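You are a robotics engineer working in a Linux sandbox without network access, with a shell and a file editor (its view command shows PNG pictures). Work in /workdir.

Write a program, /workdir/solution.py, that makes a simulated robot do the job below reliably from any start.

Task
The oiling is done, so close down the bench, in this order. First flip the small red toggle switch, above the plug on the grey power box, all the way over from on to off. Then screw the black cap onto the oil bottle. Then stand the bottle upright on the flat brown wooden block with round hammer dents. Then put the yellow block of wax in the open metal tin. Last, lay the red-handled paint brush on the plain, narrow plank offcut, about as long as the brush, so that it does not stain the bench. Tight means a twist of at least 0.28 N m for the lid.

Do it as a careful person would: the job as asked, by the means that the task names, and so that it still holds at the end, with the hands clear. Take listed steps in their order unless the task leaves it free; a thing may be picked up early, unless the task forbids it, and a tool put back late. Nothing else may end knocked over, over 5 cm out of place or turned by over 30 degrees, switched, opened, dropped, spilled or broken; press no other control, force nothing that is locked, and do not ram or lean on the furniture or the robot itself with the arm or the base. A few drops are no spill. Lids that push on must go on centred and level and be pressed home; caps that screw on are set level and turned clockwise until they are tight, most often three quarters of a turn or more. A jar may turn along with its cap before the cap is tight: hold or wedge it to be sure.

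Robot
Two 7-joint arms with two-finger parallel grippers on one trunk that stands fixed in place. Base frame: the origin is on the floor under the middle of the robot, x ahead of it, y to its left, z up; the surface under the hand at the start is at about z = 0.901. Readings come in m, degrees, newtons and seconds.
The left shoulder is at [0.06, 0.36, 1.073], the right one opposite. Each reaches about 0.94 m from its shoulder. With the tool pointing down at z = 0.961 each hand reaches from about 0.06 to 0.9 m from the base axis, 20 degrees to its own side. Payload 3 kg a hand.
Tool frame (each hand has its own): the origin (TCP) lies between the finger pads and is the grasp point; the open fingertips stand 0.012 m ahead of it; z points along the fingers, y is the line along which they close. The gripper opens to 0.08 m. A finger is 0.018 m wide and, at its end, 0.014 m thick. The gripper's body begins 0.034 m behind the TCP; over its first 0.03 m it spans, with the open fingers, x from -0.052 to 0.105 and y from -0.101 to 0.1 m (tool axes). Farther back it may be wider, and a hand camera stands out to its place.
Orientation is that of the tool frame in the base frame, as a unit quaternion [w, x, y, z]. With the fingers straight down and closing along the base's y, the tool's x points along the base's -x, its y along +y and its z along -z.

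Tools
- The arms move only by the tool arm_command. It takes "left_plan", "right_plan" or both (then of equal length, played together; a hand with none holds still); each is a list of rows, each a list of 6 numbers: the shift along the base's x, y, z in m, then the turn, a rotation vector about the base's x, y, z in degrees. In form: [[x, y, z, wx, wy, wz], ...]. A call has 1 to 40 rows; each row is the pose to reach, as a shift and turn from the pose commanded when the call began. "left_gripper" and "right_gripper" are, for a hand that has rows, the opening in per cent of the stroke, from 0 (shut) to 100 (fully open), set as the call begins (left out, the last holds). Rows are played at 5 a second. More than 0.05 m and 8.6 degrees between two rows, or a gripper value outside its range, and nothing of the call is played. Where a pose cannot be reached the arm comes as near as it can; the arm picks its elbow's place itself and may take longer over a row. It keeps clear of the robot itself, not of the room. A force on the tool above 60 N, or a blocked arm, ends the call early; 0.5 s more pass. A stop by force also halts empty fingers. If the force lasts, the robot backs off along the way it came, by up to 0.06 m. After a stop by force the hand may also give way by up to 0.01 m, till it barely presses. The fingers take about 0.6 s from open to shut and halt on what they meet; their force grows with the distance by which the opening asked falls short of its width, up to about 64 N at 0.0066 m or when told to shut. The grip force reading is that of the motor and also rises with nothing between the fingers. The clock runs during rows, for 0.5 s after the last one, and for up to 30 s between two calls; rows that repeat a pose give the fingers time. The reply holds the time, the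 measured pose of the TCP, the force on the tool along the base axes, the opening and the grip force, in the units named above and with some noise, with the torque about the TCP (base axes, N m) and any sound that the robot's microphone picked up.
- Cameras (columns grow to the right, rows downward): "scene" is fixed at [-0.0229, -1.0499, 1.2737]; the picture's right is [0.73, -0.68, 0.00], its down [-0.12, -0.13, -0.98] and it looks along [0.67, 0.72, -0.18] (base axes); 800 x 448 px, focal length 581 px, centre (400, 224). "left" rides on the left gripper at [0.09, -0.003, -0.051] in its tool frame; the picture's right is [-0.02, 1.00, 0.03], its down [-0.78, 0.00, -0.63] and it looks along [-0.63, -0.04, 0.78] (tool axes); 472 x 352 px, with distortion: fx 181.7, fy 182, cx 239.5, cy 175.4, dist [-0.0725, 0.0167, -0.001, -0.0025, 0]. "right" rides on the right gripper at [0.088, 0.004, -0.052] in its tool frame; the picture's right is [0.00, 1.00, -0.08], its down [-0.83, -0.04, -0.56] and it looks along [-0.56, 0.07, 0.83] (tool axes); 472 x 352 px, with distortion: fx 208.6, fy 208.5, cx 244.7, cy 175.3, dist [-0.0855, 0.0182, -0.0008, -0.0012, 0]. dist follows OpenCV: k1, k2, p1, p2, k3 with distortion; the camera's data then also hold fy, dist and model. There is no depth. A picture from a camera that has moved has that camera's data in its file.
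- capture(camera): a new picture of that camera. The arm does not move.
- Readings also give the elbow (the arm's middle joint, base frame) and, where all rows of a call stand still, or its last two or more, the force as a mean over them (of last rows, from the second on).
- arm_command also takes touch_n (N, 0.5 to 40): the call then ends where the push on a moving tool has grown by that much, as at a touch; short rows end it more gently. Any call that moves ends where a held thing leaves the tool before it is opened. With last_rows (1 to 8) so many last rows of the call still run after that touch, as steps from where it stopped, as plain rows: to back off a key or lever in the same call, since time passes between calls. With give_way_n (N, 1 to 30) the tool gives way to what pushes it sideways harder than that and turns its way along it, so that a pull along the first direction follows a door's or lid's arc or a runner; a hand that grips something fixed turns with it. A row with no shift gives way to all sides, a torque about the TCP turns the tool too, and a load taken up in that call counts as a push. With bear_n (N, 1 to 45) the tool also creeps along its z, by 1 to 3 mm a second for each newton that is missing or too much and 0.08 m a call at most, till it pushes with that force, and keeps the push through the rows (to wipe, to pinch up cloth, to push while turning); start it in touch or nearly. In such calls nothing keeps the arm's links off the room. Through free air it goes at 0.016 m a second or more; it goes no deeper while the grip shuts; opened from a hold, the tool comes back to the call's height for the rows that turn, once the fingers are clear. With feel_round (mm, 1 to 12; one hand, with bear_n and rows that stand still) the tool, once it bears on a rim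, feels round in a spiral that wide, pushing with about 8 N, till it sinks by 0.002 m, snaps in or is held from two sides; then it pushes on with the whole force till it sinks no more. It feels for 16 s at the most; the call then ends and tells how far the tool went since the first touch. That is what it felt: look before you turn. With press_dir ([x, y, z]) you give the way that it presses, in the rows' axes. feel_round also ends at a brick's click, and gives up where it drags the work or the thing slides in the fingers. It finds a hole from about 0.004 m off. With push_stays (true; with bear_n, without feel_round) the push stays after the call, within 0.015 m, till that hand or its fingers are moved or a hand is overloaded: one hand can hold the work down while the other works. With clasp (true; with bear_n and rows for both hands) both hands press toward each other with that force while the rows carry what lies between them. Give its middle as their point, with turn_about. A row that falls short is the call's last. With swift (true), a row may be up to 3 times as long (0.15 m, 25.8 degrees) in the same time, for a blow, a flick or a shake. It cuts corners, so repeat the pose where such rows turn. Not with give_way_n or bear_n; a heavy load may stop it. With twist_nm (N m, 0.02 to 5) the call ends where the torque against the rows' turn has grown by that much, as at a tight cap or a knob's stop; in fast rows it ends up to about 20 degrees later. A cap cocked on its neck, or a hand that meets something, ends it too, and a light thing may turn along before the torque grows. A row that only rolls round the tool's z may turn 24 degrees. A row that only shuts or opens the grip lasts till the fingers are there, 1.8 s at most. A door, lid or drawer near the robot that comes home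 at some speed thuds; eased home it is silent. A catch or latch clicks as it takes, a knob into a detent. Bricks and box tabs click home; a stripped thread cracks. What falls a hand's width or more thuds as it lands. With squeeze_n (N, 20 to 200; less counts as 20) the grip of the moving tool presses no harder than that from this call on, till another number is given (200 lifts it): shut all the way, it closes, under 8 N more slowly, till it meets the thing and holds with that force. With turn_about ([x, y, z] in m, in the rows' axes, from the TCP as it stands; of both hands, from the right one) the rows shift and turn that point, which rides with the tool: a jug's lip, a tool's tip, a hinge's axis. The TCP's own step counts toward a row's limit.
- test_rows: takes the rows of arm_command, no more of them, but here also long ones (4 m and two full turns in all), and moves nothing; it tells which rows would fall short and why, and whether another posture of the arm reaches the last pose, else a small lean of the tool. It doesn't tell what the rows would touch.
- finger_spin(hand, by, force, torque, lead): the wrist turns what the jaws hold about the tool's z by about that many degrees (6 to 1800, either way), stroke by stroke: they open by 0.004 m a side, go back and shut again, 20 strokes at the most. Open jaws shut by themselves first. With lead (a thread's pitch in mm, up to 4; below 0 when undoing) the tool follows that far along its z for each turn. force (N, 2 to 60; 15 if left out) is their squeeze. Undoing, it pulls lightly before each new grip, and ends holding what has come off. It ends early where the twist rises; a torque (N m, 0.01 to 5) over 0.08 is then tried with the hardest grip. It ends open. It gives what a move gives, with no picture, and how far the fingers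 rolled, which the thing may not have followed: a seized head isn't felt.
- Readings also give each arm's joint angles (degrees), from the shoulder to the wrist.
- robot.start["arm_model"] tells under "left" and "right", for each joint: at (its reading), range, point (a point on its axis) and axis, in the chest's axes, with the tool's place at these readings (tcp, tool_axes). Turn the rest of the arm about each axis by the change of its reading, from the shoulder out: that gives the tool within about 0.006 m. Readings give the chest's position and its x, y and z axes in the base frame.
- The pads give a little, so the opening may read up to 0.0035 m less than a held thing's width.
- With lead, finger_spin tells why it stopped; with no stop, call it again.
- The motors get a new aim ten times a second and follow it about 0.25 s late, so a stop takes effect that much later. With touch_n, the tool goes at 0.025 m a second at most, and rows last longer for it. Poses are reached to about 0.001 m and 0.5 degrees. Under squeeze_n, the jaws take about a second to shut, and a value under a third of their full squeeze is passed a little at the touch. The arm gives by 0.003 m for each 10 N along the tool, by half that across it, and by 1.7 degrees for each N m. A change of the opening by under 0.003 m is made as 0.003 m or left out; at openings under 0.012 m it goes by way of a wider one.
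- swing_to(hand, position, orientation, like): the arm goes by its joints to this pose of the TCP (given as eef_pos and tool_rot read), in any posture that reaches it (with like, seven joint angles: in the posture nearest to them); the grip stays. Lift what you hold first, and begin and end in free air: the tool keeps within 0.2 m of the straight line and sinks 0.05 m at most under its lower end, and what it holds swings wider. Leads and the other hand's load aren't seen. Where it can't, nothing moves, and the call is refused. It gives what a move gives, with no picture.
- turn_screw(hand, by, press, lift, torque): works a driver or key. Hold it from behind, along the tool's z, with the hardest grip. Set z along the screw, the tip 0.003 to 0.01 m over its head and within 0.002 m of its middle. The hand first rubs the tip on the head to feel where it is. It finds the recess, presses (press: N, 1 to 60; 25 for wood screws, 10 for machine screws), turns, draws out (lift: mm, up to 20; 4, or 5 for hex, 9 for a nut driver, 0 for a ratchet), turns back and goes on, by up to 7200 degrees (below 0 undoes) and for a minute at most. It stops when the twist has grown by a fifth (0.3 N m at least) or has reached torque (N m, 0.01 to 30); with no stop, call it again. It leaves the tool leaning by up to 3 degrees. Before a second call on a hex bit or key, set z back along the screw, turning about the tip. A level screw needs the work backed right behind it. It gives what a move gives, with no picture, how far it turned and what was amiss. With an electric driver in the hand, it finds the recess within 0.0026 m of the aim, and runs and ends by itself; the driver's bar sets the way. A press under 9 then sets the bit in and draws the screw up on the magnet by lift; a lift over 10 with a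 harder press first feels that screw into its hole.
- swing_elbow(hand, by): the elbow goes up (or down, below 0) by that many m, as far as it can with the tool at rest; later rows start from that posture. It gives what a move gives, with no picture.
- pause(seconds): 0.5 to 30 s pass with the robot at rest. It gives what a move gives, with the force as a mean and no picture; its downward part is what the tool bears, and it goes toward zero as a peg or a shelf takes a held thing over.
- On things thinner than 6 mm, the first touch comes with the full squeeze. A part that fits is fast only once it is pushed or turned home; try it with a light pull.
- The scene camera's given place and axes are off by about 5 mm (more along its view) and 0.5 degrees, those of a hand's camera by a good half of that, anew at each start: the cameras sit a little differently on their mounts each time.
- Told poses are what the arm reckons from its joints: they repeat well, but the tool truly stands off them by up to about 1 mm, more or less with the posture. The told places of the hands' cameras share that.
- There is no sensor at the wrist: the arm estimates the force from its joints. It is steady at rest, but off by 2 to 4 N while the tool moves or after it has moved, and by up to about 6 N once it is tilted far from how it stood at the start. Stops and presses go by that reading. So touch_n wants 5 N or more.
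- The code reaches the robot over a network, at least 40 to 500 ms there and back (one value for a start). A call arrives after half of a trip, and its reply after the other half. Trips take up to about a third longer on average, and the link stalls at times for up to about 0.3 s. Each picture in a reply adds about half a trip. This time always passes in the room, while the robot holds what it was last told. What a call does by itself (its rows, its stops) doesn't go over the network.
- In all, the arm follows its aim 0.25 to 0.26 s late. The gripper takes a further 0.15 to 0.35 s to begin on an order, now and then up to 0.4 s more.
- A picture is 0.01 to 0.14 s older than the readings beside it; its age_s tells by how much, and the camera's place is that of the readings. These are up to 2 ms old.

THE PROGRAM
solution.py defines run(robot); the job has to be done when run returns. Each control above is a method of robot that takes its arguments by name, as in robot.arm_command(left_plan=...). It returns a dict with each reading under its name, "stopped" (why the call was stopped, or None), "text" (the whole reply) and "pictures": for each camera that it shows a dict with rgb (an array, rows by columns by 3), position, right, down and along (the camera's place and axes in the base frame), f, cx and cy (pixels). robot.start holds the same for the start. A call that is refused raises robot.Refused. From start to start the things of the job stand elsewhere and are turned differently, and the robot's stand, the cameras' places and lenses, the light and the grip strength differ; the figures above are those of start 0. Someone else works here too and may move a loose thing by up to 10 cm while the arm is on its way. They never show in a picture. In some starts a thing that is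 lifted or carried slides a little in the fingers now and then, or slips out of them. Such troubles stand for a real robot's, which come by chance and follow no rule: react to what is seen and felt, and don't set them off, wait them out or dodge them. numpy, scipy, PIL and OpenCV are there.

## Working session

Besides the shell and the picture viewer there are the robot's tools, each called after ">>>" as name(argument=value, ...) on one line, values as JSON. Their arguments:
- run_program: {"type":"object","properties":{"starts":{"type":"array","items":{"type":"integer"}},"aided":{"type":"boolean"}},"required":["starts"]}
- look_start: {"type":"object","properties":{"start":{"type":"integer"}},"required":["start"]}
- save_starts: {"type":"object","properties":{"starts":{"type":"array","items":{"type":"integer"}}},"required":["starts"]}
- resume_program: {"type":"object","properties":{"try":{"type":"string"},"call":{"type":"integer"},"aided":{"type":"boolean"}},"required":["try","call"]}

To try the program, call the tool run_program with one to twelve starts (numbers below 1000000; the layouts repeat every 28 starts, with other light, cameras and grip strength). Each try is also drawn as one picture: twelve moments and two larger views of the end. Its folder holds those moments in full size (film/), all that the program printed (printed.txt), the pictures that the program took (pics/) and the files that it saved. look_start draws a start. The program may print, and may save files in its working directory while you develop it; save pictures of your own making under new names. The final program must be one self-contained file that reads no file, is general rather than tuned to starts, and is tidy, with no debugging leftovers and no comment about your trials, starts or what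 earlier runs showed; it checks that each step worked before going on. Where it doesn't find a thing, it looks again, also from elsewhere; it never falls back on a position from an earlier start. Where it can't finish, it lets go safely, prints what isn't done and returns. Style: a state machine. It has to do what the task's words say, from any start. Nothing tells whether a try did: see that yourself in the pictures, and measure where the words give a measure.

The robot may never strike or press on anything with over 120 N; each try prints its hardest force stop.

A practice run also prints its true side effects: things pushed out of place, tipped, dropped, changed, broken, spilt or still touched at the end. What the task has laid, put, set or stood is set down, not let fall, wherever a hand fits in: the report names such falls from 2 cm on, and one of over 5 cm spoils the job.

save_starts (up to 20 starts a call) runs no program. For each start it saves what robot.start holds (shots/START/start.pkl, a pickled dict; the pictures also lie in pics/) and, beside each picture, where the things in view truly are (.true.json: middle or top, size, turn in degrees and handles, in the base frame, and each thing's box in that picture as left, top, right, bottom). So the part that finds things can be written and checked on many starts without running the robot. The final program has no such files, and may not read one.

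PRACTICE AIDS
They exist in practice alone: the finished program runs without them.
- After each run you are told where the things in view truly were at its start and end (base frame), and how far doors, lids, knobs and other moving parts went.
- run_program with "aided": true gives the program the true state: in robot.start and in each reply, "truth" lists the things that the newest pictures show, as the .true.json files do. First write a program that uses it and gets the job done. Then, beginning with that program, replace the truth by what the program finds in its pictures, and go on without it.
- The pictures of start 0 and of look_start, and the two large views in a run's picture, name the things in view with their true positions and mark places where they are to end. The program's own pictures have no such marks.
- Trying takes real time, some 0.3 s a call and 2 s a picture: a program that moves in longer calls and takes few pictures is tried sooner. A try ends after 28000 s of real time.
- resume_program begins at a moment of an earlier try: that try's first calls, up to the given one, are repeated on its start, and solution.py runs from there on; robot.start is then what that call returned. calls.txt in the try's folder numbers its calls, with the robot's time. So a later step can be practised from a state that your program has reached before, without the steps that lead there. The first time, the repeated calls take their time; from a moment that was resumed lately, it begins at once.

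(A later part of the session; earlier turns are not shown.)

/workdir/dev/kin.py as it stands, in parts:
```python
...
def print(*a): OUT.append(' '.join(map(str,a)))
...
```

```bash
cd /workdir && sed -n 1500,1969p solution.py
```

```text
    def lay_brush_flat(self):
        """See from all round how the brush leans, lift it off and put it down in the open."""
        bench, views = self.bench, []
        over = bench.things["brush"].point(HANDLE_MIDDLE) + 0.13 * UP
        hand = min(self.hands, key=lambda hand: norm(hand.model.shoulder - over))
        for yaw in range(-150, 180, 60):
            spot = Reach(*hand.model.drawn_in(over - 0.03 * towards(yaw), tool_axes(yaw)), np.zeros(3))
            if self.try_travel(hand.feasible([spot], bench.solids(), bench.clutter, FULL_OPENING)):
                views.append(bench.snap(hand))
        if len(views) > 2:
            bench.accept("brush", search_by_handle(views, at_height(over, bench.height), 0.15), views)
        _, hand, grasp = self.choose_grasp(BRUSH)
        if not hand:
            raise Setback("no hand gets at the brush")
        reach = self.travel(self.picks(hand, "brush", grasp))
        self.lift(reach, BRUSH, replace(grasp, width=(grasp.width + BRUSH_SIZE[2]) / 2))
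        self.put_back(hand)
        self.inspect(hand, "brush")

    def drag_free(self, name):
        """Press the shut fingers on a thing and draw it to where there is more room."""
        bench, solids = self.bench, self.bench.solids(name)

        def presses():
            spot = bench.things[name].solids()[0].top + LAST_GAP * UP
            turns = [tool_axes(yaw, tilt) for yaw in range(0, 360, 15) for tilt in (0, 15, -30)]
            reaches = [Reach(spot - FINGERTIP * axes[:, 2], axes, PICK_HOVER * UP, 2 * abs(axes[2, 0]))
                       for axes in turns]
            return cheapest_first(reach for hand in self.hands
                                  for reach in hand.feasible(reaches, solids, bench.clutter, 0))

        self.fumbled = None
        reach = self.home_in(name, presses)
        hand, thing = reach.hand, bench.things[name]
        way = max((DRAG * towards(angle) for angle in range(0, 360, 15)),
                  key=lambda way: min(solid.distance(thing.solids()[0].top + way) for solid in solids))
        if hand.feel(reach.position, beyond=0.012):
            position, axes = hand.pose
            hand.play([(position - 0.004 * UP + share * way, axes) for share in np.linspace(0, 1, 8)])
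            thing.position = thing.position + way / 2
        hand.check(hand.shift(PICK_HOVER * UP))
        self.inspect(hand, name)

    def turn_over(self, errand):
        """Let the other hand take the load from the opposite side and lay it down."""
        giver, bench = self.carrier, self.bench
        taker, load = giver.other, giver.load
        (_, _, top, _), = load.origin.shape.solids
        wide = load.grasp.width + 0.022
        meeting, facing = at_height(MIDWAY, bench.height + 0.36), tool_axes(90 * giver.model.mirror, 90)
        self.travel(giver.feasible([Reach(meeting, facing @ rot(roll * UP), np.zeros(3))
                                    for roll in range(0, 360, 45)], bench.solids(), bench.clutter, wide))
        position, axes = giver.pose
        reaches = [Reach(position + (2 * load.grasp.position[2] - top) * axes[:, 2],
                         axes @ FINGERS_DOWN @ rot(roll * UP), 0.06 * axes[:, 2]) for roll in (-90, 90)]
        reach = self.travel(taker.feasible(reaches, bench.solids(), bench.clutter, wide))
        taker.check(taker.move(reach.position, step=0.01))
        taker.grip(0, squeeze_n=errand.squeeze)
        if abs(taker.opening - load.grasp.width) < 0.009:
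            giver.load, taker.load = None, load
        empty = self.carrier.other
        empty.grip(wide)
        empty.check(empty.shift(-0.08 * empty.pose[1][:, 2], step=0.02))
        if empty is taker:
            raise Setback(f"the second hand did not get hold of the {load.name}")
        self.put_back(taker)

    def detour(self, errand):
        """The errand of laying the thing on the half of the offcut that is far from the bottle."""
        offcut, bottle = self.bench.things["offcut"], self.bench.things["bottle"]
        along = np.copysign(0.05, (offcut.position - bottle.position) @ offcut.axes[:, 0])
        places = partial(on_the_offcut, along=along)
        return Errand(errand.thing, "offcut", slanting_grasps, places, errand.squeeze)

    def seize(self, hand, errand, grasp):
        self.lift(self.home_in(errand.thing, lambda: self.picks(hand, errand.thing, grasp)), errand, grasp)

    def lift(self, reach, errand, grasp):
        hand, name = reach.hand, errand.thing
        self.fumbled = name
        if hand.feel(reach.position, errand.deeper) and hand.pose[0][2] > reach.position[2] + 0.004:
            hand.move(*reach.hover)
            raise Setback(f"the fingers met something over the {name}")
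        self.bench.handled.add(name)
        hand.grip(0, squeeze_n=errand.squeeze)
        if abs(hand.opening - grasp.width) > 0.009:
            hand.grip(max(reach.opening, hand.opening + 0.005))
            hand.move(*reach.hover)
            raise Setback(f"the fingers did not close on the {name}")
        thing = min(self.bench.things[name].twins(),
                    key=lambda twin: np.linalg.norm(grasp.tool_pose(twin)[1] - reach.axes))
        hand.load, self.fumbled = Load(name, thing, grasp.between(thing, hand.pose)), None
        hand.check(hand.move(*reach.hover, step=0.02))

    def carry(self, errand):
        """Take the load over its goal; returns the reach at which it rests there."""
        hand = self.carrier
        return self.home_in(errand.goal, lambda: self.drops(hand, errand, hand.load.grasp))

    def set_down(self, errand):
        hand = self.carrier
        reach = self.carry(errand)
        touched = hand.feel(reach.position, errand.beyond)
        if hand.pose[0][2] > reach.position[2] + errand.early or (errand.beyond and not touched):
            raise Setback(f"the {errand.thing} does not come to rest at the {errand.goal}")
        self.let_go(hand, errand.slack, reach.lead)

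    def let_go(self, hand, slack, lead):
        """Open the fingers and draw back, but not while the load clings to one of the pads."""
        name, held, width, end = hand.load.name, hand.held, hand.opening, hand.pose[0] + lead
        for twist, patience in ((0, 0), (24, 10), (-24, 20), (24, 30)):
            hand.grip(width + slack + 0.002)
            if patience:
                hand.call("pause", seconds=patience)
            if self.sinks_past_cap(hand, twist) if name == "bottle" else self.rises_empty(hand, lead, width):
                self.bench.things[name], hand.load = replace(held, axes=rot(held.yaw * UP)), None
                hand.move(end, step=0.015)
                return
        hand.grip(0)
        raise Setback(f"the {name} clings to a finger")

    @staticmethod
    def sinks_past_cap(hand, twist):
        """Open fingers that can sink are free of the cap; the twist helps to shed it."""
        level = hand.pose[0][2]
        hand.command([[0, 0, -PRESS_DEPTH, 0, 0, -twist * k / 3] for k in (0, 0, 0, 1, 2, 3, 2, 1, 0)])
        sunk = level - hand.pose[0][2]
        hand.command([[0, 0, PRESS_DEPTH, 0, 0, 0]])
        return sunk > PRESS_DEPTH / 2

    @staticmethod
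    def rises_empty(hand, lead, width):
        """Draw back a little and pinch; if the load has come along, take it down again."""
        rest = hand.pose[0]
        hand.shift(0.03 * unit(lead), step=0.015)
        hand.grip(width - 0.008)
        if hand.opening < width - 0.004:
            return True
        hand.feel(rest)
        return False

    def put_back(self, hand):
        """Set the load down where it lay before or, if that will not do, in the open."""
        bench, load = self.bench, hand.load
        choices = load.origin.twins(), bench.bare_places(load.origin)
        if load.origin.shape is PROPPED_BRUSH:
            choices, load.origin = choices[::-1], replace(load.origin, shape=SHAPES["brush"])
        slack = BOTTLE.slack if load.name == "bottle" else 0.005
        for places in choices:
            poses = [load.grasp.tool_pose(place) for place in places]
            reaches = [Reach(position + LAST_GAP * UP, axes, 0.05 * UP, 5 * norm(position - hand.pose[0]))
                       for position, axes in poses]
            reach = reaches and self.try_travel(hand.feasible(reaches, bench.solids(), bench.clutter,
                                                              hand.opening + slack))
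            if reach and hand.feel(reach.position, beyond=0.045):
                self.let_go(hand, slack, reach.lead)
                return
        raise Setback(f"there is nowhere to put the {load.name} down")


# ----------------------------------------------------------------------------------- the job

LEVER_ON = rot([0, LEVER_THROW, 0])
SWIPE = -0.046 * LEVER_ON[:, 2]
TIGHT = 0.28                # N m, as the task asks
FIRM = 0.75                 # N m, enough for that with a dragging thread too
WRIST_GIVE = 1.7            # degrees for each N m: the holding wrist serves as a spring scale
TWIST_DOUBT = 0.12          # N m, by which that scale may be off
PITCH = 0.0028
STROKE, CREEP = 60, 40      # turn of the cap in one go, and at the most degree by degree
HANG = 0.055                # how high the bottle is lifted for the second hand to hold it


class State(Enum):
    SURVEY = auto()
    SWITCH_OFF = auto()
    SEAT_CAP = auto()
    TIGHTEN_CAP = auto()
    STAND_BOTTLE = auto()
    STOW_WAX = auto()
    LAY_BRUSH = auto()
    RECOVER = auto()
    WITHDRAW = auto()
    END = auto()


STEPS = {State.SWITCH_OFF: "flip the switch to off",
         State.SEAT_CAP: "put the cap on the bottle",
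         State.TIGHTEN_CAP: "screw the cap tight",
         State.STAND_BOTTLE: "stand the bottle on the block",
         State.STOW_WAX: "put the wax in the tin",
         State.LAY_BRUSH: "lay the brush on the offcut"}
ATTEMPTS = 6


class Job:
    """The state machine: each state has a method of its name, which returns the next state."""

    def __init__(self, robot):
        readings = dict(robot.start)
        left, right = self.hands = [Hand(robot, readings, side) for side in ("left", "right")]
        left.other, right.other = right, left
        self.bench = Bench(robot, self.hands)
        self.handling = Handling(self.bench)
        self.todo = list(STEPS)
        self.setbacks = dict.fromkeys(State, 0)
        self.loose_cap = None

    def run(self):
        state = State.SURVEY
        while state is not State.END:
            try:
                state = getattr(self, state.name.lower())()
            except (Setback, self.bench.robot.Refused) as trouble:
                print(f"{state.name}: {trouble}")
                state = self.after_setback()
        print("Not done: " + "; ".join(STEPS[step] for step in self.todo) if self.todo else "All done.")

    def after_setback(self):
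        """Each step gets its attempts, and after them so does getting the hands clear."""
        step = self.next_step()
        self.setbacks[step] += 1
        if self.setbacks[step] < ATTEMPTS and self.todo:
            return State.RECOVER
        return State.WITHDRAW if self.setbacks[step] < 2 * ATTEMPTS else State.END

    def next_step(self):
        return self.todo[0] if self.todo else State.WITHDRAW

    def step_done(self):
        self.todo.pop(0)
        return self.next_step()

    def survey(self):
        names = {"power box", "beam", "charger"} - set(self.bench.things)
        for step, errand in ((State.SEAT_CAP, CAP), (State.STAND_BOTTLE, BOTTLE),
                             (State.STOW_WAX, WAX), (State.LAY_BRUSH, BRUSH)):
            if step in self.todo:
                names |= {errand.thing, errand.goal}
        shapes = SHAPES if State.SEAT_CAP in self.todo else {**SHAPES, "bottle": CAPPED_BOTTLE}
        self.bench.survey({name: shape for name, shape in shapes.items() if name in names})
        return self.next_step()

    def switch_off(self):
        """Swipe across the lever's tip, so that the fingers run out freely when it snaps over."""
        reach = self.handling.home_in("power box", self.switch_reaches)
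        hand, box = reach.hand, self.bench.things["power box"]
        if hand.feel(reach.position):
            hand.shift(0.004 * unit(reach.lead))
        hand.shift(box.axes @ SWIPE, step=0.002, touch_n=40)
        hand.check(hand.move(at_height(reach.hover[0], hand.pose[0][2] + 0.002), step=0.015))
        hand.check(hand.move(*reach.hover))
        views = [self.bench.snap(hand)]
        if refine(replace(box, shape=SWITCHED_OFF), views).score <= refine(box, views).score:
            raise Setback("the switch is still on")
        return self.step_done()

    def switch_reaches(self):
        """A fingertip just over the outer end of the lever, with room for the swipe.

        The shut fingers are the broader tool, but one finger of the open hand reaches further."""
        bench, options = self.bench, []
        box, solids = bench.things["power box"], bench.solids()
        edge = box.point(LEVER_HEIGHT * UP + LEVER_ON @ [0.007 - LEVER_LENGTH, 0, 0.011])
        fingers = ((0, 0, 0), (FULL_OPENING, FULL_OPENING / 2 + 0.007, 0.5))
        for hand, (opening, offset, cost) in itertools.product(self.hands, fingers):
            reaches = []
            for aside, tilt in itertools.product(range(-36, 37, 12), (48, 58, 68, 78)):
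                axes, tip = tool_axes(box.yaw + aside, tilt), [0.009, -np.copysign(offset, aside), FINGERTIP]
                reaches.append(Reach(edge - axes @ tip, axes, box.axes @ [-0.048, 0, 0.014],
                                     cost + abs(aside) / 20 + abs(tilt - 68) / 20))
            for reach in hand.feasible(reaches, solids, bench.clutter, opening):
                end, _ = hand.model.inverse(reach.position + box.axes @ SWIPE, reach.axes, reach.posture, 20)
                if hand.clearance(end, solids + bench.clutter, opening)[0] > ARM_MARGIN:
                    options.append(reach)
        return cheapest_first(options)

    def seat_cap(self):
        handling = self.handling
        handling.pick_up(CAP)
        if self.cap_is_upside_down(handling.carrier):
            handling.turn_over(CAP)
            handling.pick_up(CAP)
        hand, seat = handling.carrier, handling.carry(CAP).position[2]
        over_neck, slide = self.sight_neck(hand)
        self.tap_onto_neck(hand, at_height(over_neck, seat + slide))
        if slide:
            hand.grip(2 * CAP_RADIUS + CAP.slack)
            hand.move(at_height(hand.pose[0], seat))
        self.screw_on(hand)
        capped = Thing(CAPPED_BOTTLE, at_height(hand.pose[0], self.bench.height), np.eye(3))
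        self.loose_cap = hand.load
        self.bench.things["bottle"] = capped
        del self.bench.things["cap"]
        hand.load = Load("bottle", capped, hand.load.grasp.between(capped, hand.pose))
        return self.step_done()

    def cap_is_upside_down(self, hand):
        """Its hollow looks far darker than its wall; its top does not."""
        view, cap = self.bench.snap(hand), hand.held
        near = heading((view.position - cap.position) @ cap.axes)
        wall = [CAP_RADIUS * towards(near + angle) + CAP_HEIGHT / 2 * UP for angle in range(-40, 41, 5)]
        top, side = (np.median(view.sample(view.rgb, view.project(cap.point(points))))
                     for points in (ring(0.006, CAP_HEIGHT), wall))
        return top < 0.3 * side

    def sight_neck(self, hand):
        """Where the tool has the cap over the neck, and how far the cap has slid down.

        The neck is seen from opposite sides, so that the errors of the two looks cancel.
        The second look leaves the wrist wound back all the way."""
        necks = []
        for room in (180, 0):
            hand.check(hand.turn(room - hand.room_to_turn(False)))
            views, cap = [self.bench.snap(hand)], hand.held
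            if not self.bench.locate("bottle", views):
                raise Setback("the bottle is not under the cap")
            necks.append(self.bench.things["bottle"].position)
        if norm(necks[0] - necks[1]) > 0.009:
            raise Setback("the bottle has moved")
        slide = (cap.position - refine(cap, views, shifts=(2,)).position)[2]
        return np.mean(necks, axis=0) + hand.pose[0] - cap.position, slide * (slide > 0.003)

    @staticmethod
    def tap_onto_neck(hand, seat):
        """Let the cap down, each time at the likeliest spot not yet tried, until it slips on."""
        spots = seat + lattice(*[np.linspace(-0.005, 0.005, 26)] * 2, [0])
        chances, axes = np.exp(-(norm(spots - seat) / 0.002) ** 2), tool_axes(heading(-hand.pose[1][:, 0]))
        for _ in range(50):
            spot = spots[chances.argmax()]
            above = seat[2] + BOTTLE_HEIGHT - CAP_SEAT + 0.0055
            hand.play([(at_height(point, above), axes) for point in (hand.pose[0], spot)])
            hand.feel(spot, beyond=0.004)
            if hand.pose[0][2] < seat[2] + 0.005:
                return
            chances *= 1 - 0.95 * np.exp(-(norm((spots - hand.pose[0])[:, :2]) / 0.0008) ** 2)
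        raise Setback("the cap does not go on the neck")

    @staticmethod
    def screw_on(hand):
        """Run the cap down in a single turn of the wrist, pressing the bottle on the bench."""
        hand.grip(0, squeeze_n=BOTTLE.squeeze)
        angle = hand.room_to_turn(True)
        rows = [[0, 0, -PRESS_DEPTH - PITCH * a / 360, 0, 0, -a] for a in np.linspace(0, angle, 38).tolist()]
        hand.command(rows[:1] + rows + [[0, 0, -PITCH * angle / 360, 0, 0, -angle]])

    def tighten_cap(self):
        hand = self.lift_by_cap()
        hand.check(hand.turn(min(hand.room_to_turn(True) - 2 * STROKE - CREEP, 0)))
        holder, reach = hand.other, self.bring_second_hand(hand)
        try:
            holder.check(holder.move(reach.position, step=0.015))
            holder.grip(0, squeeze_n=BOTTLE.squeeze)
            if abs(holder.opening - 2 * BOTTLE_RADIUS) > 0.008:
                raise Setback("the second hand did not get hold of the bottle")
            self.twist_home(hand)
        finally:
            holder.grip(FULL_OPENING)
            holder.move(*reach.hover)
        return self.step_done()

    def lift_by_cap(self):
        """The thread has caught if the bottle comes up with the cap; returns the hand that has it."""
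        bench, hand = self.bench, self.handling.carrier
        if hand:
            hand.check(hand.shift(HANG * UP, step=0.015))
        else:
            self.handling.pick_up(replace(BOTTLE, grasps=partial(bottle_grasps, tilts=(0,))))
            hand = self.handling.carrier
        views, hanging = [bench.snap(hand)], replace(hand.held, shape=SHAPES["bottle"])
        standing = replace(hanging, position=at_height(hanging.position, bench.height))
        if refine(standing, views).score > refine(hanging, views).score:
            bench.things["bottle"], hand.load = standing, self.loose_cap
            self.todo.insert(0, State.SEAT_CAP)
            raise Setback("the cap's thread has not caught")
        return hand

    def twist_home(self, hand):
        """Turn the cap till it resists, then bit by bit till it is firm or the pads slip on it."""
        relaxed = hand.other.pose[1]
        for _ in range(8):
            if hand.room_to_turn(True) < CREEP + STROKE / 2:
                self.regrip(hand)
            if not hand.turn(min(STROKE, hand.room_to_turn(True) - CREEP), 2, twist_nm=TIGHT)["stopped"]:
                continue
            for _ in range(CREEP):
                hand.check(hand.turn(1))
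                twist = -rotvec(hand.other.pose[1] @ relaxed.T)[2] / WRIST_GIVE
                if twist > FIRM:
                    break
            if twist > TIGHT + TWIST_DOUBT:
                hand.turn(-1.5 * WRIST_GIVE * twist)
                return
        raise Setback("the cap does not get tight")

    @staticmethod
    def regrip(hand):
        hand.grip(2 * CAP_RADIUS + CAP.slack)
        hand.turn(-2 * STROKE)
        hand.grip(0, squeeze_n=BOTTLE.squeeze)
        hand.check_load()

    def bring_second_hand(self, hand):
        """Take the other hand beside the hanging bottle, bringing the bottle nearer if need be."""
        holder, bench = hand.other, self.bench
        for price in (2.5, 2.5, 2.5, 3, 4, np.inf):
            body, reaches = hand.held.point(0.082 * UP), []
            for aside, tilt in itertools.product(range(-45, 46, 15), (70, 80)):
                yaw = heading(body - holder.model.shoulder) + aside
                reaches.append(Reach(body - 0.004 * towards(yaw), tool_axes(yaw, tilt),
                                     0.01 * UP - 0.06 * towards(yaw), (80 - tilt) / 10))
            reaches = holder.feasible(reaches, bench.solids(), bench.clutter, FULL_OPENING)
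            reach = self.handling.try_travel([reach for reach in reaches if reach.cost < price])
            if reach:
                return reach
            position, axes = hand.pose
            nearer = position + 0.015 * UP + 0.06 * unit(at_height(MIDWAY - position, 0))
            self.handling.travel([Reach(nearer, axes, np.zeros(3), 0, hand, hand.joints, hand.opening)])
        raise Setback("the second hand does not get to the bottle")

    def stand_bottle(self):
        return self.deliver(BOTTLE)

    def stow_wax(self):
        return self.deliver(WAX)

    def lay_brush(self):
        return self.deliver(BRUSH)

    def deliver(self, errand):
        handling = self.handling
        hand = handling.carrier
        if hand and not handling.drops(hand, errand, hand.load.grasp):
            handling.put_back(hand)
        if not handling.carrier:
            if errand is WAX and self.has_arrived(errand):
                return self.step_done()
            handling.pick_up(errand)
        hand = handling.carrier
        handling.set_down(errand)
        hand.rise(0.05)
        handling.inspect(hand, errand.thing)
        if not self.has_arrived(errand):
            raise Setback(f"the {errand.thing} is not in its place")
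        return self.step_done()

    def has_arrived(self, errand):
        thing, goal = self.bench.things[errand.thing], self.bench.things[errand.goal]
        askew = errand is BRUSH and abs(wrap(thing.yaw - goal.yaw, 180)) > 8
        return norm((thing.position - goal.position)[:2]) < 0.018 and not askew

    def recover(self):
        self.clear_hands()
        return State.SURVEY

    def withdraw(self):
        self.clear_hands()
        return State.END

    def clear_hands(self):
        if self.handling.carrier:
            self.handling.carrier.rise(0.05)
            self.handling.put_back(self.handling.carrier)
        hemmed_in = [hand for hand in self.hands if not self.handling.park(hand)]
        if not all(map(self.handling.park, hemmed_in)):
            raise Setback("an arm has no free way out")


def run(robot):
    Job(robot).run()
```

```bash
cd /workdir && python - <<'E'
import ast,re,collections
src=open('solution.py').read()
t=ast.parse(src)
defs=[]
for n in ast.walk(t):
    if isinstance(n,(ast.FunctionDef,ast.ClassDef)): defs.append((n.name,n.lineno))
for n in t.body:
    if isinstance(n,ast.Assign):
        for x in ast.walk(n.targets[0]):
            if isinstance(x,ast.Name): defs.append((x.id,n.lineno))
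    if isinstance(n,(ast.Import,ast.ImportFrom)):
        for a in n.names: defs.append((a.asname or a.name,n.lineno))
loads=collections.Counter(); attrs=collections.Counter(); stores=set()
for n in ast.walk(t):
    if isinstance(n,ast.Name) and isinstance(n.ctx,ast.Load): loads[n.id]+=1
    if isinstance(n,ast.Attribute):
        if isinstance(n.ctx,ast.Load): attrs[n.attr]+=1
        else: stores.add(n.attr)
meth={f.name for c in t.body if isinstance(c,ast.ClassDef) for f in c.body if isinstance(f,ast.FunctionDef)}
print('unused',[(d,l) for d,l in defs if (attrs[d]==0 if d in meth else loads[d]==0)])
print('stored only',[a for a in stores if not attrs[a]])
for f in ast.walk(t):
    if isinstance(f,ast.FunctionDef):
        st={n.id for n in ast.walk(f) if isinstance(n,ast.Name) and isinstance(n.ctx,ast.Store)}|{a.arg for a in f.args.args}
        ld={n.id for n in ast.walk(f) if isinstance(n,ast.Name) and isinstance(n.ctx,ast.Load)}
        u=st-ld-{'_','self'}
        if u: print(f.name,u)
E
grep -n -i "truth\|open(\|sleep\|pause\|print" solution.py; echo
```

```text
unused [('__init__', 120), ('__init__', 307), ('__init__', 666), ('__init__', 877), ('twist', 898), ('__init__', 1142), ('__init__', 1371), ('__init__', 1698), ('switch_off', 1743), ('seat_cap', 1777), ('tighten_cap', 1846), ('stand_bottle', 1920), ('stow_wax', 1923), ('lay_brush', 1926), ('recover', 1951), ('withdraw', 1955)]
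stored only []
cap_grasps {'cap'}
bottle_grasps {'bottle'}
brush_grasps {'brush'}
1097:            self.call("pause", seconds=1)
1613:                hand.call("pause", seconds=patience)
1714:                print(f"{state.name}: {trouble}")
1716:        print("Not done: " + "; ".join(STEPS[step] for step in self.todo) if self.todo else "All done.")
```

```bash
cd /workdir && for d in runs/05[1-9]_* runs/06*_*; do n=$(grep -c -i "pause" $d/calls.txt 2>/dev/null); [ "$n" != "0" ] && [ -n "$n" ] && echo "$d $n: $(grep -i pause $d/calls.txt | cut -c1-60 | tr '\n' '|')"; done; ls runs | awk -F_ '{print $1}' | uniq -c | tail -20; cat dev/trace.py; cat dev/lg.sh
```

```text
runs/051_start125 1: 117 230.2 s pause|
runs/051_start128 1: 129 251.4 s pause|
runs/051_start134 1: 103 187.5 s pause|
runs/058_start131 1: 96 180.8 s pause|
runs/060_start3 1: 26 44.0 s pause|
runs/062_start139 1: 93 163.2 s pause|
      1 039
      1 040
      1 041
      1 042
      1 043
      1 044
      1 045
     12 051
      1 052
      1 053
      1 054
      1 055
      1 056
      1 057
      4 058
      6 059
      6 060
      1 061
     12 062
     12 063


# ======== dev tracing (not part of the final file)
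import pickle as _pickle, sys as _sys, time as _time, traceback as _tb, builtins as _b
_plain_run = run; np.set_printoptions(suppress=True)
class _Proxy:
    def __init__(s, robot):
        s._r = robot; s.start = robot.start; s.Refused = robot.Refused; s.n = 0; s.rd = dict(robot.start); s.T = {}; s.pics = []
    def __getattr__(s, name):
        f = getattr(s._r, name)
        def call(**a):
            fr = _sys._getframe(1); st = []
            while fr:
                if fr.f_code.co_name not in ('call','command','play','run','<module>','<listcomp>','w','_w','_dropping','try_travel') and fr.f_globals is globals(): st.append(fr.f_code.co_name)
                fr = fr.f_back
            try: r = f(**a)
            except s.Refused as e: print('refused', name, '<'.join(st[:3]), str(e)[:150]); raise
            s.n += 1
            for t in r.get('truth', []):
                o = s.T.get(t['name'])
                if t['name'] not in ('wood chip','oak peg'): s.T[t['name']] = t
            if name == 'capture':
                p = dict(r['pictures'][a['camera']]); p.update(cam=a['camera'], tag='survey' if 'survey' in st else '<'.join(st), truth=dict(s.T), n=s.n, readings={k: v for k, v in s.rd.items() if k not in ('pictures','truth','text')}); s.pics.append(p)
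                if 'sweep' not in st: _log('%d snap#%d %s %s' % (s.n, len(s.pics)-1, a['camera'][0], '<'.join(st[1:])))
                return r
            s.rd.update(r)
            if getattr(s, 'job', None) and s.job.bench.height:
                B = s.job.bench
                for H in B.hands:
                    if H.side+'_plan' in a or a.get('hand') == H.side:
                        gap = H.arm_clearance(np.array(s.rd[H.side+'_joint angles']), B.solids() + B.clutter)[0]
                        if gap < 0.02: print('arm gap %.3f call %d %s' % (gap, s.n, '<'.join(st[:3])))
            if r['stopped'] and ('blocked' in r['stopped'] or 'its limit' in r['stopped']): print('call %d %s: %s' % (s.n, '<'.join(st[:3]), r['stopped'][:150]))
            if 'sweep' in st and not r['stopped']: return r
            for h in ('left','right'):
                if h+'_plan' in a or a.get('hand') == h or name == 'pause':
                    o = {k: round(v, 2) if isinstance(v, float) else v for k, v in a.items() if not k.endswith('_plan') and k not in ('position','orientation','like','hand','seconds')}
                    g = s.rd; F = lambda v, d: ','.join('%.*f' % (d, x) for x in v)
                    _log('%d t%.0f %s %s n%d p%s o%.1f F%s Mz%.2f q%s %s %s %s' % (s.n, g['t'], h[0], '<'.join(st[:3]), len(a.get(h+'_plan', [])), F(np.array(g[h+'_eef_pos'])*1e3, 1), 1e3*g[h+'_opening'], F(g[h+'_ft_force'], 0), g[h+'_moment'][2], F(g[h+'_joint angles'], 0) if 'go' in st or 'swing' in st else '', str(o)[1:-1].replace("'", '').replace(h+'_', ''), 'STOP '+r['stopped'].split('): ')[-1][:48] if r['stopped'] else '', 'HEARD %s' % r['heard'] if r.get('heard') else ''))
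            return r
        return call
def _log(*a): _b.print(*a, file=_logf); _logf.flush()
def print(*a): _b.print(*a); _log('##', *a)
_TN = {'cap':'lid','bottle':'linseed oil bottle','tin':'open tin','brush':'paint brush','wax':'beeswax block','block':'striking block','offcut':'wood offcut'}
def _d(t): return '%s yaw%.0f s%.2f' % (np.round(t.position*1e3, 1), t.yaw, t.score)
def _after(cls, name, g):
    f = getattr(cls, name); static = isinstance(cls.__dict__[name], staticmethod)
    def _w(*a, **k):
        r = f(*a, **k); g(r, *a); return r
    setattr(cls, name, staticmethod(_w) if static else _w)
def run(robot):
    global _logf, _P
    _logf = open('log.txt', 'w'); _P = P = _Proxy(robot); keep = []
    tru = lambda n: (lambda t: ' true %s yaw%s' % (np.round(np.array(t['centre'])*1e3, 1), t.get('yaw')) if t else '')(P.T.get(_TN.get(n)))
    def state(b): keep.append(dict(pic=len(P.pics)-1, height=b.height, mounts={h.side: h.mount.copy() for h in b.hands}, things={n: (t.position, t.axes, t.scale) for n, t in b.things.items()}, held={h.load.name: (h.held.position, h.held.axes) for h in b.hands if h.load}))
    _after(Bench, 'locate', lambda r, b, n, *a: (state(b), _log('   locate', n, r, _d(b.things[n]), tru(n))))
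    _after(Bench, 'survey', lambda r, b, *a: (state(b), _log('   survey z %.4f' % b.height, '; '.join(n+' '+_d(t) for n, t in b.things.items()))))
    def yel(r, b, views):
        if 'wax' in b.handled and 'tin' in b.things:
            mouth = b.things['tin'].point(np.vstack([ring(r, TIN_HEIGHT) for r in (0.012, 0.022, 0.03)]))
            _log('   yellow', r, np.round([np.mean(v.sample(v.colours['yellow']*v.clear, v.project(mouth))) for v in views], 2))
    _after(Bench, 'wax_in_tin', yel); _after(Hand, 'go', lambda r, h, way, *a: r or print('fell short', h.side, len(way), np.round(way[-1][1][-1][0]-h.pose[0], 3), h.joints))
    _after(Handling, 'follow_slide', lambda r, *a: _log('   grasp', np.round(a[-2].load.grasp.position*1e3, 1), np.round(rotvec(a[-2].load.grasp.axes @ FINGERS_DOWN), 1), 'held', _d(a[-2].held), tru(a[-2].load.name)))
    _tw = Job.twist_home
    def _w(s, hand):
        r0, out, tn = hand.other.pose[1], [], hand.turn
        def w(*a, **k):
            r = tn(*a, **k); out.append(round(float(-rotvec(hand.other.pose[1] @ r0.T)[2] / 1.7), 2)); return r
        hand.turn = w
        try: _tw(s, hand)
        finally: del hand.turn; print('twist n%d max %.2f end %.2f' % (len(out), max(out), out[-1])); _log('   twists', out)
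    Job.twist_home = _w
    global refine
    _rf = refine
    def refine(g, *a, **k):
        r = _rf(g, *a, **k); who = _sys._getframe(1).f_code.co_name
        if who not in ('<genexpr>', 'search', 'locate'): _log('   refine', who, _d(r))
        return r
    try: P.job = Job(P); P.job.run()
    except Exception: print(_tb.format_exc())
    _log('END', [(n, P.T[n]['tilt'], P.T[n]['foot_top_z']) for n in ('beeswax block', 'open tin', 'lid', 'linseed oil bottle') if n in P.T])
    _log('cpu %.0f' % _time.process_time())
    for p in P.pics: p['rgb'] = cv2.imencode('.png', np.asarray(p['rgb']))[1]
    _pickle.dump(P.pics, open('pics.pkl', 'wb')); _pickle.dump(keep, open('states.pkl', 'wb'))
#!/bin/bash
# usage: dev/lg.sh RUN from to  (line numbers) or dev/lg.sh RUN pattern before after
f=$(ls -d /workdir/runs/$1)/log.txt
if [[ $2 =~ ^[0-9]+$ ]]; then sed -n "$2,$3p" $f; else grep -m${5:-1} -B${3:-6} -A${4:-0} -- "$2" $f; fi | sed 's/STOP the force.*/STOP/; s/STOP the torque.*/STOPT/; s/touch_n: 7.0//; s/  */ /g; s/gripper: [0-9.]*//; s/<travel<home_in//; s/inspect<home_in<//' | cut -c1-170
```

```bash
cd /workdir; ls -d runs/05[2-8]_*; for d in runs/05[2-8]_*; do echo "== $d: $(wc -l < $d/calls.txt) calls"; head -c 900 $d/printed.txt; done; for d in runs/051_*; do echo "== $d: $(grep -v '^arm gap\|^twist' $d/printed.txt | cut -c1-90 | head -5 | tr '\n' '|')"; done
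```

```text
runs/052_start130
runs/053_start130
runs/054_start134
runs/055_start134
runs/056_start134
runs/057_start134
runs/058_start130
runs/058_start131
runs/058_start133
runs/058_start135
== runs/052_start130: 114 calls
    1 [[0.794, -0.38, 0.943], [0.065, 0.04, 0.024], 10.0, 57]
open [0.79, -0.3808, 0.9715] 0.0443 0.0 [-5.1, 1.0, -1.6] [-1.3, 0.7, 0.5] None None    2 [[0.794, -0.381, 0.944], [0.065, 0.04, 0.024], 7.0, 57]
wait [0.7901, -0.3808, 0.9715] 0.0443 0.0 [-5.2, 0.9, -1.7] [-1.4, 0.7, 0.5] None None    3 [[0.794, -0.381, 0.944], [0.065, 0.04, 0.024], 7.0, 57]
open [0.7901, -0.3807, 0.9714] 0.0472 0.1 [-5.1, 1.0, -1.8] [-1.3, 0.7, 0.4] None None    4 [[0.794, -0.383, 0.943], [0.065, 0.04, 0.024], 7.0, 58]
wait [0.7901, -0.3807, 0.9714] 0.0472 0.2 [-5.1, 0.7, -1.8] [-1.3, 0.8, 0.4] None None    5 [[0.794, -0.383, 0.943], [0.065, 0.04, 0.024], 8.0, 57]
open [0.7901, -0.3807, 0.9715] 0.0511 0.0 [-5.1, 0.8, -2.0] [-1.4, 0.7, 0.5] None None    6 [[0.797, -0.38, 0.927], [0.065, 0.04, 0.024], 12.0, 37]
== runs/053_start130: 122 calls
    1 [[0.794, -0.38, 0.943], 10.0, 57]
open [0.79, -0.3808, 0.9715] 0.0443 0.0 [-5.2, 0.9, -1.7] [-1.3, 0.7, 0.4] None None    2 [[0.794, -0.381, 0.944], 7.0, 57]
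up [0.7945, -0.3807, 0.9986] 0.0443 0.1 [-4.5, 0.7, -1.4] [-1.2, 1.0, 0.6] None None    3 [[0.798, -0.381, 0.97], 7.0, 57]
close [0.7945, -0.3806, 0.9981] 0.0394 27.9 [-4.5, 0.7, -0.9] [-1.3, 1.0, 0.6] None None    4 [[0.798, -0.379, 0.97], 7.0, 57]
down [0.7881, -0.3805, 0.9611] 0.0392 27.9 [-3.4, 0.0, 3.9] [-1.3, 1.5, 1.0] None None    5 [[0.791, -0.379, 0.933], 7.0, 58]
open [0.7881, -0.3803, 0.9614] 0.0423 0.0 [-1.9, -0.4, 1.3] [-1.1, 1.8, 0.9] None None    6 [[0.792, -0.381, 0.933], 8.0, 57]
wait [0.7881, -0.3803, 0.9615] 0.0446 0.0 [-2.4, -0.9, -1.0] [-1.2, 1.8, 0.9] None None    7 [[0.792, -0.381, 0.933], 9.0, 57]
wait [0.7882, -0.3807, 0.9616] 0.0445 0.1 [-4.1, -1.4, 0.3] [-1.3, 1.7, 0.8] None None    8 [[0.795, -0.379== runs/054_start134: 118 calls
    1 [[0.626, -0.554, 0.905], -41.0, 0]
up [0.5969, -0.5311, 0.932] 0.0225 46.6 [0.4, -1.1, -1.9] [-1.4, 1.7, 0.6] None None    2 [[0.625, -0.554, 0.923], -41.0, 0]
up [0.5969, -0.531, 0.9501] 0.0225 46.1 [-0.5, 0.3, -2.5] [-1.7, 2.0, 0.4] None None    3 [[0.625, -0.554, 0.94], -41.0, 0]
up [0.5968, -0.5312, 0.9678] 0.0108 0.1 [0.8, 0.4, -1.2] [-1.1, 2.0, -0.1] stopped in row 1 (right hand): the held thing left the tool; the commanded pose is now the measured one None    4 [[0.626, -0.54, 0.905], -40.0, 0]
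up [0.5966, -0.5308, 0.9847] 0.0007 0.0 [0.4, 1.5, -0.4] [-0.6, 1.6, 0.2] None None    5 [[0.626, -0.54, 0.905], -40.0, 0]
up [0.597, -0.5309, 1.0026] 0.0007 0.1 [-0.9, -0.8, -0.2] [-0.8, 1.2, 0.4] None None    6 [[0.626, -0.54, 0.905], -40.0, 0]
wait [0.5968, -0.5307, 1.0025] 0.0007 0.1 [0.1, -0.5, -0.3] [-1.0, 1.3, 0.4] None None    7 [[0.626, -0.54, 0.905], -40.0, 0]
wait [0.5969, == runs/055_start134: 124 calls
    1 [[0.626, -0.554, 0.905], -41.0, 0]
open [0.5973, -0.5312, 0.9154] 0.0444 0.0 [0.5, 0.5, -0.2] [-2.1, 1.4, 0.8] None None    2 [[0.626, -0.554, 0.905], -41.0, 0]
mv [0.5969, -0.5306, 0.9549] 0.0444 0.0 [1.2, 0.0, -0.7] [-2.4, 1.5, 0.6] None None    3 [[0.626, -0.554, 0.905], -41.0, 0]
mv [0.6631, -0.5871, 0.9422] 0.072 3.1 [-12.5, 4.6, 45.4] [-1.7, 0.3, 0.8] None None    4 [[0.626, -0.554, 0.905], -41.0, 0]
close [0.6637, -0.5871, 0.9263] 0.0 21.1 [0.0, -0.3, 20.3] [-1.5, 0.9, 0.2] None None    5 [[0.635, -0.54, 0.907], -41.0, 10]
up [0.662, -0.5856, 0.9322] 0.0 21.6 [0.1, 0.1, -0.5] [-2.1, 1.2, -0.1] None None    6 [[0.634, -0.54, 0.905], -41.0, 0]
up [0.662, -0.5861, 0.9501] 0.0 21.2 [-0.1, 0.5, -1.1] [-1.9, 1.0, -0.3] None None    7 [[0.634, -0.54, 0.905], -41.0, 0]
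up [0.6622, -0.5859, 0.9672] 0.0 21.0 [0.2, 0.4, 0.7] [-1.7, 0.5, -0.1] None None    8 [[0.634, -0.54, 0.905], -41.== runs/056_start134: 120 calls
    1 [[0.626, -0.554, 0.905], -41.0, 0]
open [0.5973, -0.5312, 0.9154] 0.0444 0.0 [0.5, 0.5, -0.2] [-2.1, 1.4, 0.8] None None    2 [[0.626, -0.554, 0.905], -41.0, 0]
mv [0.5663, -0.5055, 0.9155] 0.0444 0.1 [0.2, 1.2, 1.2] [-2.2, 1.3, 0.6] None None    3 [[0.626, -0.554, 0.905], -41.0, 0]
close [0.5662, -0.5057, 0.9154] 0.0306 27.5 [-1.0, -0.5, -1.1] [-2.2, 1.4, 0.6] None None    4 [[0.626, -0.554, 0.905], -41.0, 0]
up [0.566, -0.5058, 0.929] 0.0258 0.0 [0.6, -0.9, -0.5] [-1.5, 1.2, 0.6] stopped in row 5 (right hand): the held thing left the tool; the commanded pose is now the measured one None    5 [[0.626, -0.551, 0.905], -40.0, 0]
up [0.5657, -0.5058, 0.9432] 0.0 14.9 [1.7, 1.6, -0.3] [-1.4, 1.0, 0.5] None None    6 [[0.626, -0.551, 0.905], -40.0, 0]
up [0.5656, -0.5058, 0.9565] 0.0 15.1 [0.2, -0.1, -1.1] [-1.6, 1.2, 0.6] None None    7 [[0.626, -0.551, 0.905], -40.0, 0]
up [0.5659, -== runs/057_start134: 120 calls
    1 [[0.626, -0.554, 0.905], -41.0, 0]
open [0.5973, -0.5312, 0.9154] 0.0444 0.0 [0.5, 0.5, -0.2] [-2.1, 1.4, 0.8] None None    2 [[0.626, -0.554, 0.905], -41.0, 0]
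[-7.96182841  6.17189602  0.        ]
mv [0.5664, -0.5051, 0.9104] 0.0444 0.1 [0.6, -0.8, -0.6] [-1.9, 1.4, 0.1] None None    3 [[0.626, -0.554, 0.905], -41.0, 0]
close [0.5663, -0.5052, 0.9103] 0.0301 46.3 [0.5, -0.8, -0.8] [-1.7, 1.3, 0.1] None None    4 [[0.625, -0.555, 0.905], -40.0, 0]
up [0.5663, -0.5053, 0.9238] 0.0301 46.2 [0.3, -0.8, -2.4] [-1.2, 1.2, 0.1] None None    5 [[0.625, -0.555, 0.919], -40.0, 0]
up [0.5665, -0.5059, 0.9385] 0.0184 0.0 [-0.7, -0.3, -1.8] [-0.7, 0.7, 0.3] stopped in row 4 (right hand): the held thing left the tool; the commanded pose is now the measured one None    6 [[0.623, -0.552, 0.905], -39.0, 0]
up [0.5664, -0.5061, 0.9524] 0.0 0.1 [0.2, -0.5, -1.0] [-0.9, 1.1, 0.1] None None    7 [[0== runs/058_start130: 132 calls
arm gap 0.019 call 62 move<tighten_cap
arm gap 0.019 call 63 grip<tighten_cap
twist n3 max 0.75 end 0.34
arm gap 0.018 call 67 grip<tighten_cap
All done.
== runs/058_start131: 134 calls
twist n5 max 0.88 end 0.47
LAY_BRUSH: the brush slipped out of the fingers
All done.
== runs/058_start133: 129 calls
twist n9 max 0.88 end 0.20
All done.
== runs/058_start135: 126 calls
twist n3 max 0.81 end 0.30
All done.
== runs/051_start116: All done.|
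== runs/051_start122: All done.|
== runs/051_start123: All done.|
== runs/051_start124: All done.|
== runs/051_start125: LAY_BRUSH: the brush slipped out of the fingers|All done.|
== runs/051_start127: STAND_BOTTLE: there is no free way to the work|All done.|
== runs/051_start128: LAY_BRUSH: the brush slipped out of the fingers|SURVEY: not found: brush|SURVEY: not found: brush|SURVEY: not found: brush|SURVEY: not found: brush|
== runs/051_start129: All done.|
== runs/051_start130: All done.|
== runs/051_start131: SEAT_CAP: the cap slipped out of the fingers|SURVEY: not found: cap|SURVEY: not found: bottle, cap|SURVEY: not found: cap|SURVEY: not found: bottle, cap|
== runs/051_start132: All done.|
== runs/051_start134: LAY_BRUSH: the brush slipped out of the fingers|All done.|
```

```bash
cd /workdir && for d in runs/058_* runs/062_* runs/063_*; do echo -n "$(basename $d):$(grep -c 'sinks_past_cap' $d/log.txt)/$(grep -c 'feel<rises_empty' $d/log.txt) "; done; echo; ls -lt dev | head -20; ls /workdir /tmp/*.py 2>/dev/null
```

```text
058_start130:2/0 058_start131:2/0 058_start133:2/0 058_start135:2/0 062_start136:2/0 062_start137:2/0 062_start138:2/0 062_start139:2/0 062_start140:2/0 062_start141:2/0 062_start142:2/0 062_start143:2/0 062_start144:2/0 062_start145:2/0 062_start146:2/0 062_start147:2/0 063_start148:2/0 063_start149:2/0 063_start150:4/0 063_start151:2/0 063_start152:2/0 063_start153:2/0 063_start154:2/0 063_start155:2/0 063_start156:4/0 063_start157:2/0 063_start160:2/0 063_start162:2/0 
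total 180
-rw-r--r-- 1 agent agent 1385 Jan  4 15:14 stat.py
-rw-r--r-- 1 agent agent 5278 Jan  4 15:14 kin.py
-rw-r--r-- 1 agent agent 2079 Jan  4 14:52 x_prop.py
-rw-r--r-- 1 agent agent  653 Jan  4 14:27 gh.py
-rw-r--r-- 1 agent agent 6221 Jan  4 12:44 trace.py
-rw-r--r-- 1 agent agent 1736 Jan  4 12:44 t_lift.py
-rw-r--r-- 1 agent agent  585 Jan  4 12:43 rel.py
-rw-r--r-- 1 agent agent 2150 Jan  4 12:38 e_thread.py
-rw-r--r-- 1 agent agent  551 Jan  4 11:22 x_undo.py
-rw-r--r-- 1 agent agent  821 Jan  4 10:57 x_move.py
-rw-r--r-- 1 agent agent 1002 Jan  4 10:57 taps.py
-rw-r--r-- 1 agent agent 1069 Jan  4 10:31 x_drop.py
-rw-r--r-- 1 agent agent  664 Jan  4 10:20 x_flip.py
-rw-r--r-- 1 agent agent 1678 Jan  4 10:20 t_cap.py
-rw-r--r-- 1 agent agent  777 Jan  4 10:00 moves.py
-rw-r--r-- 1 agent agent  755 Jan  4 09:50 slides.py
-rw-r--r-- 1 agent agent 1655 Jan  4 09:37 t_plan.py
-rw-r--r-- 1 agent agent  741 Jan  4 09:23 swivel.py
-rw-r--r-- 1 agent agent  494 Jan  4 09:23 t_switch.py
/workdir:
dev
pics
runs
shots
solution.py
src
src_020
src_051
src_062
start0
tmp
```

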